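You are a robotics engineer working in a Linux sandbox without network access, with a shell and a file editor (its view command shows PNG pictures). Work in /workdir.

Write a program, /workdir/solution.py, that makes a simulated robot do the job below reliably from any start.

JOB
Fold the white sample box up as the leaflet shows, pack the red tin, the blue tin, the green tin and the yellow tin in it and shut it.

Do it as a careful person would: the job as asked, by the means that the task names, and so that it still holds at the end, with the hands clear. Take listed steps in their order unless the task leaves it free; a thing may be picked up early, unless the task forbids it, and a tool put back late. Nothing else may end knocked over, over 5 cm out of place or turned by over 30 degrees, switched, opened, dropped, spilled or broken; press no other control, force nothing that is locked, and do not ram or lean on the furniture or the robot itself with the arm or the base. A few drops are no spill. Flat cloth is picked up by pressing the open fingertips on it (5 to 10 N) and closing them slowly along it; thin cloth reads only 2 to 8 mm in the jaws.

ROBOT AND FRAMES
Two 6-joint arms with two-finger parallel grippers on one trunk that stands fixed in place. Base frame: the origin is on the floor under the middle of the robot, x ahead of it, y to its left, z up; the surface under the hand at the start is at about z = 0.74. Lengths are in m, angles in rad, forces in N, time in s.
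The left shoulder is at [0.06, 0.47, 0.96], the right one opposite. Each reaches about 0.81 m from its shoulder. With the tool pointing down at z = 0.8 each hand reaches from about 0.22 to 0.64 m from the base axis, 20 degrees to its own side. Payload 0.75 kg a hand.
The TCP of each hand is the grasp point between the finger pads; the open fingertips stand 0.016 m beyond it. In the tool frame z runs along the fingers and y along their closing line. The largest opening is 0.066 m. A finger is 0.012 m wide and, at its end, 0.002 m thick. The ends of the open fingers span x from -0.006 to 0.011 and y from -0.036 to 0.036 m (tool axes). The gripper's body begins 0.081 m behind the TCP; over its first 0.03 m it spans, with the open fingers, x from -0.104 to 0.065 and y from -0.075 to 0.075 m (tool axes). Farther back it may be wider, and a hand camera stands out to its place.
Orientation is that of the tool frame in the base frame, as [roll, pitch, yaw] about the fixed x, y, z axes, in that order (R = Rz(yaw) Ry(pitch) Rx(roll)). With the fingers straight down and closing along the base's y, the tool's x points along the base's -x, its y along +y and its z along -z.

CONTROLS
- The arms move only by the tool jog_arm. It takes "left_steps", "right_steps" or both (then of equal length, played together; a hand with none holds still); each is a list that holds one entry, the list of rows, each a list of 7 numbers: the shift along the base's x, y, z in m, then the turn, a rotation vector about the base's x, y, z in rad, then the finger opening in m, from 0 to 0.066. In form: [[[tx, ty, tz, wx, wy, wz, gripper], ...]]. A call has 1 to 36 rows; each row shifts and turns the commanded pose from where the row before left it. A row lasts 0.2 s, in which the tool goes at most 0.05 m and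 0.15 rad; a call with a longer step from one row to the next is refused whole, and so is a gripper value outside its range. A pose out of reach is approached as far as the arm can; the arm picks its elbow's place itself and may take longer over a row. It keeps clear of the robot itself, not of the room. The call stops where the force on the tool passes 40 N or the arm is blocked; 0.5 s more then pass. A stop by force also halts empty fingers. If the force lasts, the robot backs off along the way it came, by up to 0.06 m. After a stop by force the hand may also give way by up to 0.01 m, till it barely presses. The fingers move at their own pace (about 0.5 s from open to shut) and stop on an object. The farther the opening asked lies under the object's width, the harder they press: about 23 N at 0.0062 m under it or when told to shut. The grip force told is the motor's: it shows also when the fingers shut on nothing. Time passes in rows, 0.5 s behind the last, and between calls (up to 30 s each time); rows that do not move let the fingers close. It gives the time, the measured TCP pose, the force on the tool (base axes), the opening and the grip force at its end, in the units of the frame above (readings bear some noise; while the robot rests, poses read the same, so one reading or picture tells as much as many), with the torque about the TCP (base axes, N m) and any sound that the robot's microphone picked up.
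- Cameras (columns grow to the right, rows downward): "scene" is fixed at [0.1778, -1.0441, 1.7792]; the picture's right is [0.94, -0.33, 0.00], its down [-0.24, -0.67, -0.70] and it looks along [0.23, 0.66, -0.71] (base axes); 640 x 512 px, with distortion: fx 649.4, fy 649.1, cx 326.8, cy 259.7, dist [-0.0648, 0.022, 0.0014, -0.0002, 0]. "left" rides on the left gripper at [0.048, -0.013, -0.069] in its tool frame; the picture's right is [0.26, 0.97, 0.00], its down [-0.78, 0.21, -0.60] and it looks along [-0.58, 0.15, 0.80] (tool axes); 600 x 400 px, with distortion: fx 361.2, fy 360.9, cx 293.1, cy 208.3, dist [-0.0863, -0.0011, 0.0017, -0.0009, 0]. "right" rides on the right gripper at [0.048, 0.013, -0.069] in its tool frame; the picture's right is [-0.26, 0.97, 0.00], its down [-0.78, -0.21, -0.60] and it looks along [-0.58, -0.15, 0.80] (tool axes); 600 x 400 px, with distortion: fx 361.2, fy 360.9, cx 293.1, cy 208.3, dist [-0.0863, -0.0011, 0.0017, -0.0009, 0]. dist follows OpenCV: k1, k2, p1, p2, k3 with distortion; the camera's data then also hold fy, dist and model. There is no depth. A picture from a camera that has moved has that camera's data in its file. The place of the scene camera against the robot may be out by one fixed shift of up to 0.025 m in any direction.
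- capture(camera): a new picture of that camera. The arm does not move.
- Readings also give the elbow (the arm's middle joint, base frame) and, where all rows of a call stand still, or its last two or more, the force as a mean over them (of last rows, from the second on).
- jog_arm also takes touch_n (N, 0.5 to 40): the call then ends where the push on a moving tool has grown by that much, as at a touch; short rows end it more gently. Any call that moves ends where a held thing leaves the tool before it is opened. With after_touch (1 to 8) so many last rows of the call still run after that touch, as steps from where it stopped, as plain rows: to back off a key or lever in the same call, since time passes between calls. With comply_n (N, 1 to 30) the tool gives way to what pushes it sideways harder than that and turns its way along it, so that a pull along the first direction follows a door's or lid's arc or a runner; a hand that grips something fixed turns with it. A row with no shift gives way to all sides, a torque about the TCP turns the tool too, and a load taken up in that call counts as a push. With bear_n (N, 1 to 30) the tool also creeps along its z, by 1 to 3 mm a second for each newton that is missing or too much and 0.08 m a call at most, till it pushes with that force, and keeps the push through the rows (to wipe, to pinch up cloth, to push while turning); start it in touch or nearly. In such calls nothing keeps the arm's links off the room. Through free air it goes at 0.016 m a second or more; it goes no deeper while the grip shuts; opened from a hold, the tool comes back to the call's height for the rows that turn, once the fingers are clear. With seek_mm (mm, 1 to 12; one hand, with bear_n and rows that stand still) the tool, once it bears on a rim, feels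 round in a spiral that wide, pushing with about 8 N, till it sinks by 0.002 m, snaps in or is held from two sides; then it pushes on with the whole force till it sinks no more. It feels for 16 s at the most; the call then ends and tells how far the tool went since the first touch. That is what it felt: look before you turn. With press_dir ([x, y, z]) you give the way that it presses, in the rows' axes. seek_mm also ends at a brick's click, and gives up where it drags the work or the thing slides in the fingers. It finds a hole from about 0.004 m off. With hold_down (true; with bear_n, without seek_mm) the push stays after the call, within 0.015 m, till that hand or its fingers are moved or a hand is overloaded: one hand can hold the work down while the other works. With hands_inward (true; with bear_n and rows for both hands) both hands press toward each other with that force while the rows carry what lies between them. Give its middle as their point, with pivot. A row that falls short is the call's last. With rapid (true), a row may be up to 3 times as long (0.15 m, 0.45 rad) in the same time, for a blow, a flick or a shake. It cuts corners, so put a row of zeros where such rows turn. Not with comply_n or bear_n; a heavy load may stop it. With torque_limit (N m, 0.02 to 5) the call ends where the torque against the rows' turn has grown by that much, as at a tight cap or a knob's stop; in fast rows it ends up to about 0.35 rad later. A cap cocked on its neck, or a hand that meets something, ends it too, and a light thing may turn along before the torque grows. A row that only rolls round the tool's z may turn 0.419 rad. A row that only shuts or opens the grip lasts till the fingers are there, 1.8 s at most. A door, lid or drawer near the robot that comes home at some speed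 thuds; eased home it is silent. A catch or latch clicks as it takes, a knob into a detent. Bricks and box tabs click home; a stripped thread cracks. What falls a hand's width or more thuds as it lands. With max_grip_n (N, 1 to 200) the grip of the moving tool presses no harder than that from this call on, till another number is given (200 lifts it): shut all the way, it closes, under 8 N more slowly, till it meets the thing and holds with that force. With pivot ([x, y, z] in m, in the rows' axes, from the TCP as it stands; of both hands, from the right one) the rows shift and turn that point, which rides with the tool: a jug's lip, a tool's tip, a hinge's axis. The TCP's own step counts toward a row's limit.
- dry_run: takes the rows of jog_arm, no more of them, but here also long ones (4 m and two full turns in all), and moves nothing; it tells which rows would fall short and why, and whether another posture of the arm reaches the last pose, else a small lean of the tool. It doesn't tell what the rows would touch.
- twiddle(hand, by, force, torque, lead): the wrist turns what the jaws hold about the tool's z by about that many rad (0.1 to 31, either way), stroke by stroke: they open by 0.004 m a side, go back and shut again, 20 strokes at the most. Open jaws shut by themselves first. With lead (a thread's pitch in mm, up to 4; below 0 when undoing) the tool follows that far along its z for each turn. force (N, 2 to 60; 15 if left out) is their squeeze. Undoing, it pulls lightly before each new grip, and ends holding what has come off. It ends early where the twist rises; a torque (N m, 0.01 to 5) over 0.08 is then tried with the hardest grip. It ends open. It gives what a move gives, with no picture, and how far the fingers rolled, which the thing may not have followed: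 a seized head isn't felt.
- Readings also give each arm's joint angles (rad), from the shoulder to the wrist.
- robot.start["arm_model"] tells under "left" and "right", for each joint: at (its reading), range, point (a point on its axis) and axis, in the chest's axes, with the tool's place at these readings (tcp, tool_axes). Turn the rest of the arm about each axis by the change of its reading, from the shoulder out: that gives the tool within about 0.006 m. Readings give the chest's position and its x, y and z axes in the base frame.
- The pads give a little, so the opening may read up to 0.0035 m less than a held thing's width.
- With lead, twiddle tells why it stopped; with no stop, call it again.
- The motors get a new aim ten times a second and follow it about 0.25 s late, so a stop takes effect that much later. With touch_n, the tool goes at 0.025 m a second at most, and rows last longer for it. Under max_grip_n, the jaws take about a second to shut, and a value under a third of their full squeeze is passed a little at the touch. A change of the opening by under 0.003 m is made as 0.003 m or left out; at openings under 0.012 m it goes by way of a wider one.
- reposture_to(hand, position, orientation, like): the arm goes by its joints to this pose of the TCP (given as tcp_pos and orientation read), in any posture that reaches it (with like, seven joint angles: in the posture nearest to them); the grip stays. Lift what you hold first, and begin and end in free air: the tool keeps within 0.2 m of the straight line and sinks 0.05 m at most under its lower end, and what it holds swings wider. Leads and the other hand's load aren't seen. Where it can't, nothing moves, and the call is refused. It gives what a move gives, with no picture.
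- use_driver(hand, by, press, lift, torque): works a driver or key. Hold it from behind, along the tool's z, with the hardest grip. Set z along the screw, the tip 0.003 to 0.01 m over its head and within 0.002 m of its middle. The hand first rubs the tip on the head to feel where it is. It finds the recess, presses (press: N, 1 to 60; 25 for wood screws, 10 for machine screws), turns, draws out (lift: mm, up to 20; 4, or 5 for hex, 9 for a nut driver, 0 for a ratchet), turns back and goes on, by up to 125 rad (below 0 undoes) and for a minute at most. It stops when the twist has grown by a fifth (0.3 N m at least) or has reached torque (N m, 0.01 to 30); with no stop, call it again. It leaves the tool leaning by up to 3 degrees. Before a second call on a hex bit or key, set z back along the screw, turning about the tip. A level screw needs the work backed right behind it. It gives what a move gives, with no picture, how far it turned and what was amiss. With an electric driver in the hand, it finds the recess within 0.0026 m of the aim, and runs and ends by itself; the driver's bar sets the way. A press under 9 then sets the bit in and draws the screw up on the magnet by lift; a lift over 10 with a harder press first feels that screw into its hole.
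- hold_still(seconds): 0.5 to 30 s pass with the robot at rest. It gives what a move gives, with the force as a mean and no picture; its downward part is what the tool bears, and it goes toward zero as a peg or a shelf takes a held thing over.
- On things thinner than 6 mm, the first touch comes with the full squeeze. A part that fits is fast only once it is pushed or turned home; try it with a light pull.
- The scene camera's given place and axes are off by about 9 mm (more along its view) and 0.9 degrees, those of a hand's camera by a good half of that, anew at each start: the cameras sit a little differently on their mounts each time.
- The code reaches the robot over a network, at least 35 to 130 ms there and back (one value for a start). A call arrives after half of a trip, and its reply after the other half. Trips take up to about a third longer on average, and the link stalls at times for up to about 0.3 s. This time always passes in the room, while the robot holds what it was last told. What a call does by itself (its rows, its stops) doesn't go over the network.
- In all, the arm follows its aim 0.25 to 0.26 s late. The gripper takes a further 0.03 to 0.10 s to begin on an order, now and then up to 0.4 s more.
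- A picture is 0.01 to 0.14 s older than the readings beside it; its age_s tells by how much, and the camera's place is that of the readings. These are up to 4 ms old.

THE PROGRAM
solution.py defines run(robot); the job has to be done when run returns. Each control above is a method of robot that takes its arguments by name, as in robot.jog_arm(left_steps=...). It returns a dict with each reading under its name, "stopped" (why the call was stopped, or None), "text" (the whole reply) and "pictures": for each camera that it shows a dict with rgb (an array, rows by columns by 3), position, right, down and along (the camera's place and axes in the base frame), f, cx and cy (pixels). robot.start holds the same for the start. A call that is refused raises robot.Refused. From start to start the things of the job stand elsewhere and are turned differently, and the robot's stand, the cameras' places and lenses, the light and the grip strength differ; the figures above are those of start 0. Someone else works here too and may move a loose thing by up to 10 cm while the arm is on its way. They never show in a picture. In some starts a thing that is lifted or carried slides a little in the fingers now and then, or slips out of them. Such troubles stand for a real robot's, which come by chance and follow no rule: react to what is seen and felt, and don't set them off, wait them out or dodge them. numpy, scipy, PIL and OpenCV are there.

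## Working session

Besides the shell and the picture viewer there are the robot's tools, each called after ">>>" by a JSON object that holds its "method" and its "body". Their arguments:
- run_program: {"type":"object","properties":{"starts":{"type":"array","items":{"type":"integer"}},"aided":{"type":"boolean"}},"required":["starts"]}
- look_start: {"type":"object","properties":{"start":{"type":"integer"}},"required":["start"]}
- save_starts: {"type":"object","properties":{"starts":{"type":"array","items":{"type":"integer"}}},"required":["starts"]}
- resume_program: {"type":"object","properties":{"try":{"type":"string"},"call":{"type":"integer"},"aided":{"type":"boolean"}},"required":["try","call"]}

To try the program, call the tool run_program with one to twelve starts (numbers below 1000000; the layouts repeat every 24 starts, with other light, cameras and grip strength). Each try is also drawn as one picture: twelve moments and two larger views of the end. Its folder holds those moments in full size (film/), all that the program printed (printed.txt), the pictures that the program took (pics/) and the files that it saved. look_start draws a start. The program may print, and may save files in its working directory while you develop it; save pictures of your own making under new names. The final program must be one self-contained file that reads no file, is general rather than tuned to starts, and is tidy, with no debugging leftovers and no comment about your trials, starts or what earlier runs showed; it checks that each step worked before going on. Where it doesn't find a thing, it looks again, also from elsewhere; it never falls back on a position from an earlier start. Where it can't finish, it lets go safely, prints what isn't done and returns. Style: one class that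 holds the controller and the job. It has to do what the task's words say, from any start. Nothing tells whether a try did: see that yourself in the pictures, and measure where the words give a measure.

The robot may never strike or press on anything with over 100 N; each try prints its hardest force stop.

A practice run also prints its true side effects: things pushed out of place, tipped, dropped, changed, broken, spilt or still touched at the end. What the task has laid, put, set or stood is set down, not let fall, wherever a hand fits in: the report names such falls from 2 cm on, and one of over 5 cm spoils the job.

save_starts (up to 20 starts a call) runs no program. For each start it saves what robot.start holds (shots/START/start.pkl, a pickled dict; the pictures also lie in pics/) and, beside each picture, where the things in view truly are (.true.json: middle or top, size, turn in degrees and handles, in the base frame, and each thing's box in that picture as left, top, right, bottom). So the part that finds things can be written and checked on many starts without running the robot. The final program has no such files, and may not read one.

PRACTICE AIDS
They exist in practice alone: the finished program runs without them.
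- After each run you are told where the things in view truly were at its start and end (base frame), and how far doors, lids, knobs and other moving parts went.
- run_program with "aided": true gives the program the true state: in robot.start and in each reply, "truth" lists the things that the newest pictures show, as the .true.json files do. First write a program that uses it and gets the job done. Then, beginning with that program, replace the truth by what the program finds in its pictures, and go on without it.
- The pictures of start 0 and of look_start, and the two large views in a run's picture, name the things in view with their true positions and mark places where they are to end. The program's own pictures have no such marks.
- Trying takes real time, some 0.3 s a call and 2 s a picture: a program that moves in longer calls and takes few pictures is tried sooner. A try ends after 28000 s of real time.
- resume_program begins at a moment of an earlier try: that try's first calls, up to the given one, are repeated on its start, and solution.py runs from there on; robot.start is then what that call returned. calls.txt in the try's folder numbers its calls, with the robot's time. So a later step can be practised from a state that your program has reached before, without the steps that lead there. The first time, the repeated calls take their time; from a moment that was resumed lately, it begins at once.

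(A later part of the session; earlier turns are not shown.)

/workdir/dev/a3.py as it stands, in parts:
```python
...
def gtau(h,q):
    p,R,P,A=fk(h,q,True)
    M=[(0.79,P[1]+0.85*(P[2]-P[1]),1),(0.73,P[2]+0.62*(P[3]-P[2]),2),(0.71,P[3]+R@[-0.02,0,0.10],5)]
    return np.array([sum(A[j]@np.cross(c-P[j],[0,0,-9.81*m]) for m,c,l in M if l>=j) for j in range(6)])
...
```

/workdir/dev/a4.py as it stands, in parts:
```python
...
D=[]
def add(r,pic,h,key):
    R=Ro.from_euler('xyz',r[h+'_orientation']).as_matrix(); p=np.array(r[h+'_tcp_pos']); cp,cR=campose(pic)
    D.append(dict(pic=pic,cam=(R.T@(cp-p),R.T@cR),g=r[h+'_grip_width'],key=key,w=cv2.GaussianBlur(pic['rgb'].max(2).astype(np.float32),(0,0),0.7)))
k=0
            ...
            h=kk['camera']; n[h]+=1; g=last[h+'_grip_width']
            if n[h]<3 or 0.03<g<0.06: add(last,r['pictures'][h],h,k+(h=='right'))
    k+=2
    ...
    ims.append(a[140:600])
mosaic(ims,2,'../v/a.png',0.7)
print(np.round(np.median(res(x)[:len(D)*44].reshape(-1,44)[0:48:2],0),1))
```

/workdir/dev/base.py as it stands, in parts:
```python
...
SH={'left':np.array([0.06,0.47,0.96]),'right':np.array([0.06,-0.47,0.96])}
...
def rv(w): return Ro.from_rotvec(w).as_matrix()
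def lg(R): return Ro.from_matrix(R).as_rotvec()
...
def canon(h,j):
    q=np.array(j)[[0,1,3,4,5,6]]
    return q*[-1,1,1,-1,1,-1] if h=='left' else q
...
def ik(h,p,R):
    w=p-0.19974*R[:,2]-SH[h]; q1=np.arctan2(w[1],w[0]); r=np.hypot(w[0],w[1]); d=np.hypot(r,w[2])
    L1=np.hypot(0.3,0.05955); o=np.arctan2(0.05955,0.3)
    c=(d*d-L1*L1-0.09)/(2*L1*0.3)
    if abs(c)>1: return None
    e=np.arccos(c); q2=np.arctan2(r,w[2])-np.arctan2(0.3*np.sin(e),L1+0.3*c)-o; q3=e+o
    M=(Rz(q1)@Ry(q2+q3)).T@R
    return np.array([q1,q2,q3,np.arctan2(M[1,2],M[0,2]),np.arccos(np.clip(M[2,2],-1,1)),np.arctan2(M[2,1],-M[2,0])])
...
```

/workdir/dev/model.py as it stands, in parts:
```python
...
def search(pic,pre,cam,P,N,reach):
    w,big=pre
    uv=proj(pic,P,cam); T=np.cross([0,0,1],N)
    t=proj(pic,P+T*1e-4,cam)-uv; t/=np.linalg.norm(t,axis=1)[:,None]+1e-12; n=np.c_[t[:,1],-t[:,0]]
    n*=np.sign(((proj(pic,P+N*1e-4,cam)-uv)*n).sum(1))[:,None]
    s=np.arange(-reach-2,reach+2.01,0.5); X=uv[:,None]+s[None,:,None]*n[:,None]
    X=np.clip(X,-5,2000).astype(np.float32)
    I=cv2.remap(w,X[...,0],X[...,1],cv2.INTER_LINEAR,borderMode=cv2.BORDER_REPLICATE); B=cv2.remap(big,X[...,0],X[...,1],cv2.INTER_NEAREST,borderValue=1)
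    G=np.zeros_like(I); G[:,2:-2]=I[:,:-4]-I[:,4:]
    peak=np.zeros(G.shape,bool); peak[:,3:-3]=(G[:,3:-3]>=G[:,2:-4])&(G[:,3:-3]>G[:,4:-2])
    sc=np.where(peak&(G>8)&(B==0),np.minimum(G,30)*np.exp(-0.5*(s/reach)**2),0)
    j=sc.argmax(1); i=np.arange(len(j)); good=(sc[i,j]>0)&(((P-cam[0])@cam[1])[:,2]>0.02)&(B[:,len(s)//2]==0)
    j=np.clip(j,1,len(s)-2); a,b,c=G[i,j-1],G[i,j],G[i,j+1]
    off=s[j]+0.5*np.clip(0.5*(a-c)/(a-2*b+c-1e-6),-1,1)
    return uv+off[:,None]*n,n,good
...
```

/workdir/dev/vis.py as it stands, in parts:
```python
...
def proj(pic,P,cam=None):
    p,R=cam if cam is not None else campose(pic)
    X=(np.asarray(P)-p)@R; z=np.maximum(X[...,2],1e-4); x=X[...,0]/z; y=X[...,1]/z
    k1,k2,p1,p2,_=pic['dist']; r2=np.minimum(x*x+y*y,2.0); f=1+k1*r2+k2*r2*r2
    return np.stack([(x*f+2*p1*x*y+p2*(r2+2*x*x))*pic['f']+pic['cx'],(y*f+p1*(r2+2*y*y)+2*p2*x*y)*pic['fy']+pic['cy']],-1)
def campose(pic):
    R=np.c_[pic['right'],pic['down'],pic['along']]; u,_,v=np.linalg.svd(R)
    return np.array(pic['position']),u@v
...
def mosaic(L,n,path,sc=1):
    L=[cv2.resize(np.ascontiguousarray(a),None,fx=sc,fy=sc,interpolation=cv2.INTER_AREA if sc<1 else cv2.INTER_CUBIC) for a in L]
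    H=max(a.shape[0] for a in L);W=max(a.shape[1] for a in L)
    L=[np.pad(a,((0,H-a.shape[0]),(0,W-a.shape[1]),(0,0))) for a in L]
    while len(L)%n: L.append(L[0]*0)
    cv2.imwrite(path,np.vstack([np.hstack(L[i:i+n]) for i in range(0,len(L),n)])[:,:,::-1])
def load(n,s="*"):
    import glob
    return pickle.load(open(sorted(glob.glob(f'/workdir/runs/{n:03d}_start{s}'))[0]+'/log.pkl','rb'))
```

```bash
cd /workdir/dev; sed -i 's/d1=np.array(\[-dx2,dy1,-1\])/d1=np.array([dx1,dy1,-1])/; s/n=np.c_\[t\[:,1\],-t\[:,0\]\]/n=-np.c_[t[:,1],-t[:,0]]/' a4.py; python3 a4.py | tail -8
```

```text
6 0.0 [ 0.0102  0.0037 -0.0003  0.0152  0.0058  0.2388  0.5952  0.3218 -0.0162]
4 0.0 [ 0.0101  0.0037 -0.0003  0.0152  0.0058  0.2389  0.5951  0.323  -0.0151]
3 0.0 [ 0.0095  0.0037 -0.0001  0.0152  0.0065  0.2488  0.6615  0.3193  0.0113]
[ 0.835  -0.7099  4.7831] [14.6324  6.5576 19.5293] [44.3585 25.0702 48.9497] [[ 6.1094 -0.6361  7.3802]
 [-7.742  -3.0157  3.9388]
 [-3.333   1.2007  1.0342]
 [-1.159  -2.1697  0.2395]]
[0. 0. 0. 0. 0. 0. 0. 0. 0. 0. 0. 0. 0. 0. 0. 0. 0. 0. 0. 0. 0. 0. 0. 0. 0. 0. 0. 0. 0. 0. 0. 0. 0. 0. 0. 0. 0. 0. 0. 0. 0. 0. 0. 0.]
```

```bash
cd /workdir/dev; sed -i 's/n=-np.c_\[t\[:,1\],-t\[:,0\]\]/n=np.c_[t[:,1],-t[:,0]]/' a4.py; cat > a5.py <<'E'
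from model import *
from scipy.optimize import least_squares
def sdf(pic):
    w=cv2.resize(cv2.GaussianBlur(pic['rgb'].max(2).astype(np.float32),(0,0),0.7),None,fx=3,fy=3,interpolation=cv2.INTER_CUBIC)
    m=(w<0.55*np.percentile(w,85)).astype(np.uint8)
    core=cv2.dilate(cv2.morphologyEx(m,cv2.MORPH_OPEN,np.ones((31,31),np.uint8)),np.ones((41,41),np.uint8)); m&=core
    return cv2.GaussianBlur(cv2.distanceTransform(1-m,cv2.DIST_L2,0)-cv2.distanceTransform(m,cv2.DIST_L2,0),(0,0),1.5)/3
def pts(f,g):
    xb,ya,t,dx1,dy1,dx2,dy2=f; O=[]; xa=.0084; za=.016
    for sg in(1,-1):
        A=np.array([xa,ya+g/2,za]);B=np.array([xb,ya+g/2,za]); d1=np.array([dx1,dy1,-1]); d2=np.array([dx2,dy2,-1]); m=np.array([1,sg,1])
        for u in np.linspace(.002,.022,8): O+=[(A+[0,t,0]+u*d1)*m]
        for u in np.linspace(.002,.022,8): O+=[(B+u*d2)*m]
        for u in np.linspace(.2,.8,6): O.append((A+u*(B-A))*m)
    return np.array(O)
for st,idx in((7,(65,129,132)),(17,(64,128,131))):
  L=load(6,st); h='left'; D=[]
  for i in idx:
    j=i
    while h+'_grip_width' not in L[j][2]: j-=1
    r=L[j][2]; pic=L[i][2]['pictures'][h]
    R=Ro.from_euler('xyz',r[h+'_orientation']).as_matrix(); p=np.array(r[h+'_tcp_pos']); cp,cR=campose(pic)
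    D.append((pic,(R.T@(cp-p),R.T@cR),r[h+'_grip_width'],sdf(pic))); print(D[-1][1][0],D[-1][2])
  x=np.r_[-.0012,0,.0012,.38,.35,-.38,.1,[.0045,-.0002,-.002] if st==7 else [-.0065,0,.001],0,0,0]
  C=lambda d,x:(d[1][0]+x[7:10],rv(x[10:])@d[1][1])
  res=lambda x:np.r_[np.ravel([ndi.map_coordinates(d[3],(proj(d[0],pts(x[:7],d[2]),C(d,x))*3+1).T[::-1],order=1) for d in D]),x[10:]/.01]
  r=least_squares(res,x,loss='soft_l1',f_scale=.3,x_scale='jac',diff_step=1e-4); x=r.x
  print(x); print(np.round(r.fun[:-3].reshape(6,-1),1))
E
python3 a5.py
```

```text
[ 0.0469 -0.0129 -0.0697] 0.0659
[ 0.0476 -0.0121 -0.0691] 0.04
[ 0.0475 -0.0122 -0.0691] 0.02
[-0.0009 -0.0002  0.003   0.1102  0.6381 -0.5359  0.1613  0.0032 -0.0086  0.0004 -0.0725  0.0006 -0.0346]
[[ 0.6  0.7  0.6  0.5  0.4  0.3  0.3 -0.  -0.5 -0.5 -0.7 -0.7 -0.3 -0.1  0.  -0.  -0.3 -0.4 -0.2 -0.   0.1  0. ]
 [ 1.4  1.2  0.9  0.8  0.7  0.4  0.2 -0.2 -0.1  0.4  0.8  1.4  1.7  2.   2.4  2.9  0.7  0.6  0.4  0.2 -0.2 -0.1]
 [-1.6 -1.7 -2.6 -3.2 -1.7 -1.7 -1.7 -1.7  1.7  1.3  1.4  1.2  1.3  1.1  0.9  0.2  0.2  0.5  0.5  0.4  0.7  0.6]
 [-0.  -0.2 -0.1 -0.3 -0.6 -0.6 -0.6 -1.  -1.3 -1.1 -0.9 -0.8 -0.7 -0.9 -0.6 -0.4 -0.7 -0.8 -1.1 -1.3 -1.5 -1.9]
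 [-0.7 -0.5 -0.3 -0.2 -0.1  0.   0.3  0.6  0.7  0.2 -0.  -0.6 -0.8 -1.3 -1.6 -2.3 -0.4 -0.4 -0.3 -0.3 -0.3 -0.1]
 [-0.   0.1 -0.   0.2  0.2  0.2  0.   0.5  0.2  0.1  0.3  0.1  0.2  0.2  0.1 -0.1  1.3  1.2 -0.3 -2.   0.4  0.2]]
[ 0.0469 -0.0122 -0.0692] 0.066
[ 0.047  -0.0126 -0.0693] 0.04
[ 0.047  -0.0127 -0.0693] 0.0199
[ 0.0084  0.0001 -0.     -0.3537  0.0961 -0.353   0.0957  0.0038  0.0015  0.0026  0.0048 -0.0004  0.0247]
[[ 0.2 -0.   0.1  0.3  0.2  0.2 -0.   0.1  0.2 -0.   0.1  0.3  0.2  0.2  0.   0.1  0.2  0.2  0.2  0.2  0.2  0.2]
 [ 0.  -0.1 -0.2  0.  -0.1 -0.2  0.  -0.1  0.  -0.1 -0.2  0.  -0.1 -0.2  0.  -0.1  0.   0.   0.   0.   0.   0. ]
 [-0.5 -0.4 -0.5 -0.5 -0.5 -0.5 -0.6 -0.5 -0.5 -0.4 -0.5 -0.5 -0.5 -0.5 -0.6 -0.5 -0.4 -0.4 -0.4 -0.4 -0.4 -0.4]
 [ 0.2  0.1 -0.   0.2  0.2  0.1  0.1  0.1  0.1  0.1 -0.1  0.2  0.2  0.1  0.1  0.1  0.1  0.1  0.1  0.1  0.1  0.1]
 [-0.   0.1  0.2  0.2  0.2  0.4  0.5  0.  -0.   0.1  0.1  0.2  0.2  0.4  0.5  0.   0.1  0.1  0.1  0.1  0.1  0.1]
 [-0.1  0.2 -0.1 -0.   0.1 -0.4 -0.  -0.  -0.1  0.1 -0.1 -0.   0.1 -0.4 -0.  -0.  -0.1 -0.1 -0.1 -0.1 -0.1 -0.1]]
```

```bash
cd /workdir/dev; python3 - <<'E'
from model import *
def mnt(r,pic,h):
    R=Ro.from_euler('xyz',r[h+'_orientation']).as_matrix(); p=np.array(r[h+'_tcp_pos']); cp,cR=campose(pic)
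    return np.r_[R.T@(cp-p)*1000,deg(lg(R.T@cR))],R
for st in(7,17):
  L=load(6,st)
  for h in SH:
    M=[mnt(L[i-1][2],r['pictures'][h],h) for i,(n,k,r) in enumerate(L) if n=='capture' and k['camera']==h and L[i-1][0]!='capture'][:26]
    X=np.array([m[0] for m in M]); print(st,h,X.mean(0),X.std(0))
    A=np.vstack([np.c_[np.eye(3),m[1].T] for m in M]); s=np.linalg.lstsq(A,X[:,:3].ravel(),rcond=None)[0]; print('   mount+world offset',s,(A@s-X[:,:3].ravel()).std())
for h in SH:
    X=[]
    for s in range(24):
        r=pickle.load(open(f'../shots/{s}/start.pkl','rb')); X.append(mnt(r,r['pictures'][h],h)[0])
    print(h,np.mean(X,0),np.std(X,0))
E
```

```text
7 left [ 47.5757 -12.5477 -69.2912 -31.1487 -24.0103  72.5323] [0.4598 0.6055 0.2068 0.0475 0.042  0.0426]
   mount+world offset [ 47.7887 -12.7056 -69.383    0.753   -0.2493  -0.0694] 0.14774007245885215
7 right [ 47.7592  13.0282 -69.2116 -25.6616 -33.373  100.8842] [0.5043 0.4749 0.2608 0.0679 0.0522 0.0354]
   mount+world offset [ 47.6988  12.6174 -69.0091  -0.8147  -0.0607   0.1484] 0.15489066541476948
17 left [ 47.3937 -12.731  -69.2724 -31.1181 -23.9909  72.4736] [0.443  0.5263 0.2119 0.0527 0.0659 0.0406]
   mount+world offset [ 47.7431 -12.633  -69.2853   0.0578  -0.7503   0.0503] 0.16448495941281852
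17 right [ 47.6949  12.976  -68.9851 -25.666  -33.3638 100.8637] [0.5758 0.3411 0.203  0.0369 0.0413 0.035 ]
   mount+world offset [ 47.8586  12.6245 -69.7139  -0.2486   0.8391  -0.56  ] 0.1743061837778575
left [ 47.6507 -12.5605 -69.2639 -31.1589 -23.9599  72.437 ] [0.5152 0.5863 0.1281 0.0561 0.0613 0.0599]
right [ 47.7609  12.4813 -68.9701 -25.681  -33.3388 100.8084] [0.8439 0.7257 0.9177 0.0559 0.0569 0.0639]
```

```bash
cd /workdir/dev; sed -i "s/cam=(R.T@(cp-p),R.T@cR)/cam=(np.array([0.0477,0.0126 if h=='right' else -0.0126,-0.0692]),R.T@cR)/; s/0.03<g<0.06/0.015<g<0.06/" a4.py; python3 a4.py | tail -7
```

```text
3 0.12887587532992348 [ 0.0087 -0.0008 -0.0002  0.0151  0.003   0.1949  0.4544 -0.3768  0.1066]
[-0.0359  0.2024 -0.1368] [4.6165 3.399  5.5501] [12.7456  9.6057 14.0585] [[ 4.5035 -0.7291 -3.8051]
 [-1.6871 -0.8292  4.2581]
 [-7.2981 -0.0475  1.0357]
 [ 8.8424 -1.2239 -8.9258]]
[ 0.1  0.   0.1  0.   0.1  0.   0.1  0.1  0.1  0.1  0.   0.1  0.   0.1  0.   0.1  0.   0.   0.   0.   0.   0.   0.   0.  -0.1  0.1 -0.1  0.1 -0.1  0.1 -0.   0.1 -0.1  0.1  0.1 -0.1  0.1 -0.1  0.
  0.   0.   0.  -0.   0. ]
```

```bash
cd /workdir/dev; cat >> a4.py <<'E'
r=res(x)[:len(D)*44].reshape(-1,44)
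for d,e in list(zip(D,r))[48:]: print(d['key'],d['g'],np.round([np.median(e[o:o+22][s]) for o in(0,22) for s in(slice(0,16,2),slice(1,16,2),slice(16,22))],1))
print(np.round(np.median(abs(r[:48]),1),2))
E
python3 a4.py | tail -18
```

```text
49 0.0659 [-0.4  0.  -0.2  0.2  0.1  0.1]
49 0.0659 [-0.5  0.  -0.2 -0.   0.1 -0.1]
48 0.0659 [-0.   0.1 -0.5  0.1  0.2  0.1]
48 0.0659 [-0.   0.1 -0.2  0.2  0.1  0.2]
48 0.04 [ 0.   0.1 -0.   0.   0.   0. ]
48 0.02 [ 0.   0.1 -0.1  0.  -0.   0. ]
49 0.04 [ 0.2  0.   0.   0.2 -0.1 -0.1]
49 0.02 [0.  0.  0.  0.2 0.1 0.2]
51 0.066 [ 0.1 -0.1 -0.1  0.1  0.1  0.1]
51 0.066 [-0.2  0.2  0.2  0.1  0.1 -0.1]
50 0.066 [ 0.   0.1 -0.3  0.4  0.1  0.3]
50 0.066 [-1.   0.  -0.3  0.  -0.1  0.3]
50 0.04 [ 0.   0.1 -0.   0.   0.   0. ]
50 0.0199 [-0.2  0.1  0.2  0.4  0.   0. ]
51 0.04 [ 0.1  0.   0.   0.1 -0.1 -0.4]
51 0.0199 [0.  0.  0.  0.1 0.1 0.1]
[0.06 0.25 0.12 0.26 0.09 0.21 0.35 0.08 0.48 0.16 0.42 0.15 0.12 0.1  0.22 0.09 0.14 0.17 0.09 0.08 0.11 0.12 0.19 0.28 0.09 0.23 0.15 0.16 0.1  0.09 0.12 0.12 0.08 0.09 0.26 0.08 0.1  0.13 0.14
 0.29 0.13 0.07 0.11 0.2  0.45 0.25 0.15 0.08]
```

```bash
cd /workdir/dev
cat > a6.py <<'E'
from model import *
exec(open('a3.py').read().split("F=pickle")[1].split('\n',1)[1].split('for st in')[0])
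for st in(7,17):
  L=load(6,st)
  for h in SH:
    D=[];c=None;n=0
    for nm,k,r in L:
        if nm=='reposture_to' and k['hand']==h: p=np.array(k['position']);R=Ro.from_euler('xyz',k['orientation']).as_matrix(); c=ik(h,p,R)
        if nm=='jog_arm' and h+'_steps' in k:
            for row in k[h+'_steps'][0]: p=p+row[:3]; R=rv(row[3:6])@R
            c1=ik(h,p,R); q=ik(h,np.array(r[h+'_tcp_pos']),Ro.from_euler('xyz',r[h+'_orientation']).as_matrix()); qj=canon(h,r[h+'_joint angles'])
            if not any(k[h+'_steps'][0][-1][:6]): D.append((qj-c1,c1-c,gtau(h,q),q-qj))
            c=c1
    D=np.array(D)[:28]; print(st,h,'ik-j',deg(D[:,3].mean(0)),deg(D[:,3].std(0)))
    for j in range(6):
        e,dq,g=D[:,0,j],D[:,1,j],D[:,2,j]; m=abs(dq)>0.06; s=np.sign(dq)
        A=np.c_[np.ones(len(e)),g,-s,-s*abs(g)][m]; x=np.linalg.lstsq(np.vstack([A,np.diag([.3,.03,.01,.1])]),np.r_[deg(e[m]),0,0,0,0],rcond=None)[0]
        print('  j',j+1,np.round(x,3),'rms',np.round((A@x-deg(e[m])).std(),2),'g',np.round([g.min(),g.max()],2))
E
python3 a6.py
```

```text
7 left ik-j [ 0.0011 -0.0142  0.017   0.0057 -0.0046 -0.0505] [0.0455 0.0431 0.0547 0.0715 0.075  0.0789]
  j 1 [0.033 0.    0.175 0.   ] rms 0.07 g [0. 0.]
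  j 2 [0.12  0.157 0.22  0.113] rms 0.1 g [4.2  8.82]
  j 3 [ 0.13   0.087  0.62  -0.08 ] rms 0.17 g [2.63 3.44]
  j 4 [ 0.067  0.575  0.238 -0.731] rms 0.11 g [-0.24  0.3 ]
  j 5 [ 0.029  2.478  0.255 -2.35 ] rms 0.16 g [-0.12  0.22]
  j 6 [ 0.045 -3.405  0.256 -0.245] rms 0.22 g [-0.03  0.04]
7 right ik-j [-0.0159 -0.0088  0.0122  0.0376 -0.0323  0.0508] [0.0384 0.0652 0.1034 0.0887 0.0886 0.0629]
  j 1 [-0.032  0.     0.186  0.   ] rms 0.08 g [0. 0.]
  j 2 [-0.109  0.207  0.974  0.017] rms 0.21 g [4.23 9.55]
  j 3 [-0.244  0.11   0.083  0.069] rms 0.44 g [3.01 3.59]
  j 4 [0.027 0.95  0.117 0.042] rms 0.12 g [-0.35  0.22]
  j 5 [ 0.217 -0.437 -0.01   0.734] rms 0.25 g [-0.28  0.33]
  j 6 [-0.068  0.494  0.181  0.11 ] rms 0.17 g [-0.05  0.09]
17 left ik-j [-0.0038 -0.0028  0.0143 -0.0044 -0.0238 -0.0318] [0.0332 0.0572 0.0874 0.0707 0.0899 0.0656]
  j 1 [-0.04   0.     0.132  0.   ] rms 0.08 g [0. 0.]
  j 2 [ 0.7    0.089 -0.221  0.198] rms 0.13 g [4.23 8.92]
  j 3 [-0.874  0.405 -2.344  0.874] rms 0.27 g [2.83 3.49]
  j 4 [0.04  0.712 0.061 0.574] rms 0.12 g [-0.28  0.29]
  j 5 [-0.107  1.372  0.275 -0.495] rms 0.24 g [-0.13  0.33]
  j 6 [-0.089 -1.743  0.142  0.371] rms 0.19 g [-0.07  0.04]
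17 right ik-j [-0.0007 -0.0134  0.0057  0.0096 -0.0073  0.0207] [0.0409 0.0484 0.0688 0.1004 0.0625 0.1016]
  j 1 [0.025 0.    0.127 0.   ] rms 0.07 g [0. 0.]
  j 2 [0.027 0.206 0.361 0.096] rms 0.13 g [4.22 9.4 ]
  j 3 [ 0.361 -0.056  0.411  0.021] rms 0.24 g [2.78 3.64]
  j 4 [-0.051  0.61   0.096  0.275] rms 0.16 g [-0.35  0.16]
  j 5 [0.009 0.529 0.145 0.367] rms 0.23 g [-0.29  0.39]
  j 6 [ 0.033  0.966  0.264 -0.347] rms 0.22 g [-0.04  0.08]
```

```bash
cd /workdir/dev
python3 - <<'E'
from model import *
ims=[]
for s in range(24):
    r=pickle.load(open(f'../shots/{s}/start.pkl','rb')); pic=r['pictures']['scene']
    Y,X=np.meshgrid(np.arange(0.55,-0.45,-.0025),np.arange(0.85,0.15,-.0025))
    uv=proj(pic,np.stack([X,Y,0*X+.745],-1)).astype(np.float32); a=cv2.remap(pic['rgb'],uv[...,0],uv[...,1],cv2.INTER_LINEAR)
    a[20::40,::4]=(255,0,0); a[::4,20::40]=(255,0,0); a[::2,220]=(255,255,0); a[180,::2]=(255,255,0)
    cv2.putText(a,str(s),(5,25),0,.8,(255,255,0),2); ims.append(a)
mosaic(ims,5,'../v/a.png',0.95)
E
```

```text
(no output)
```

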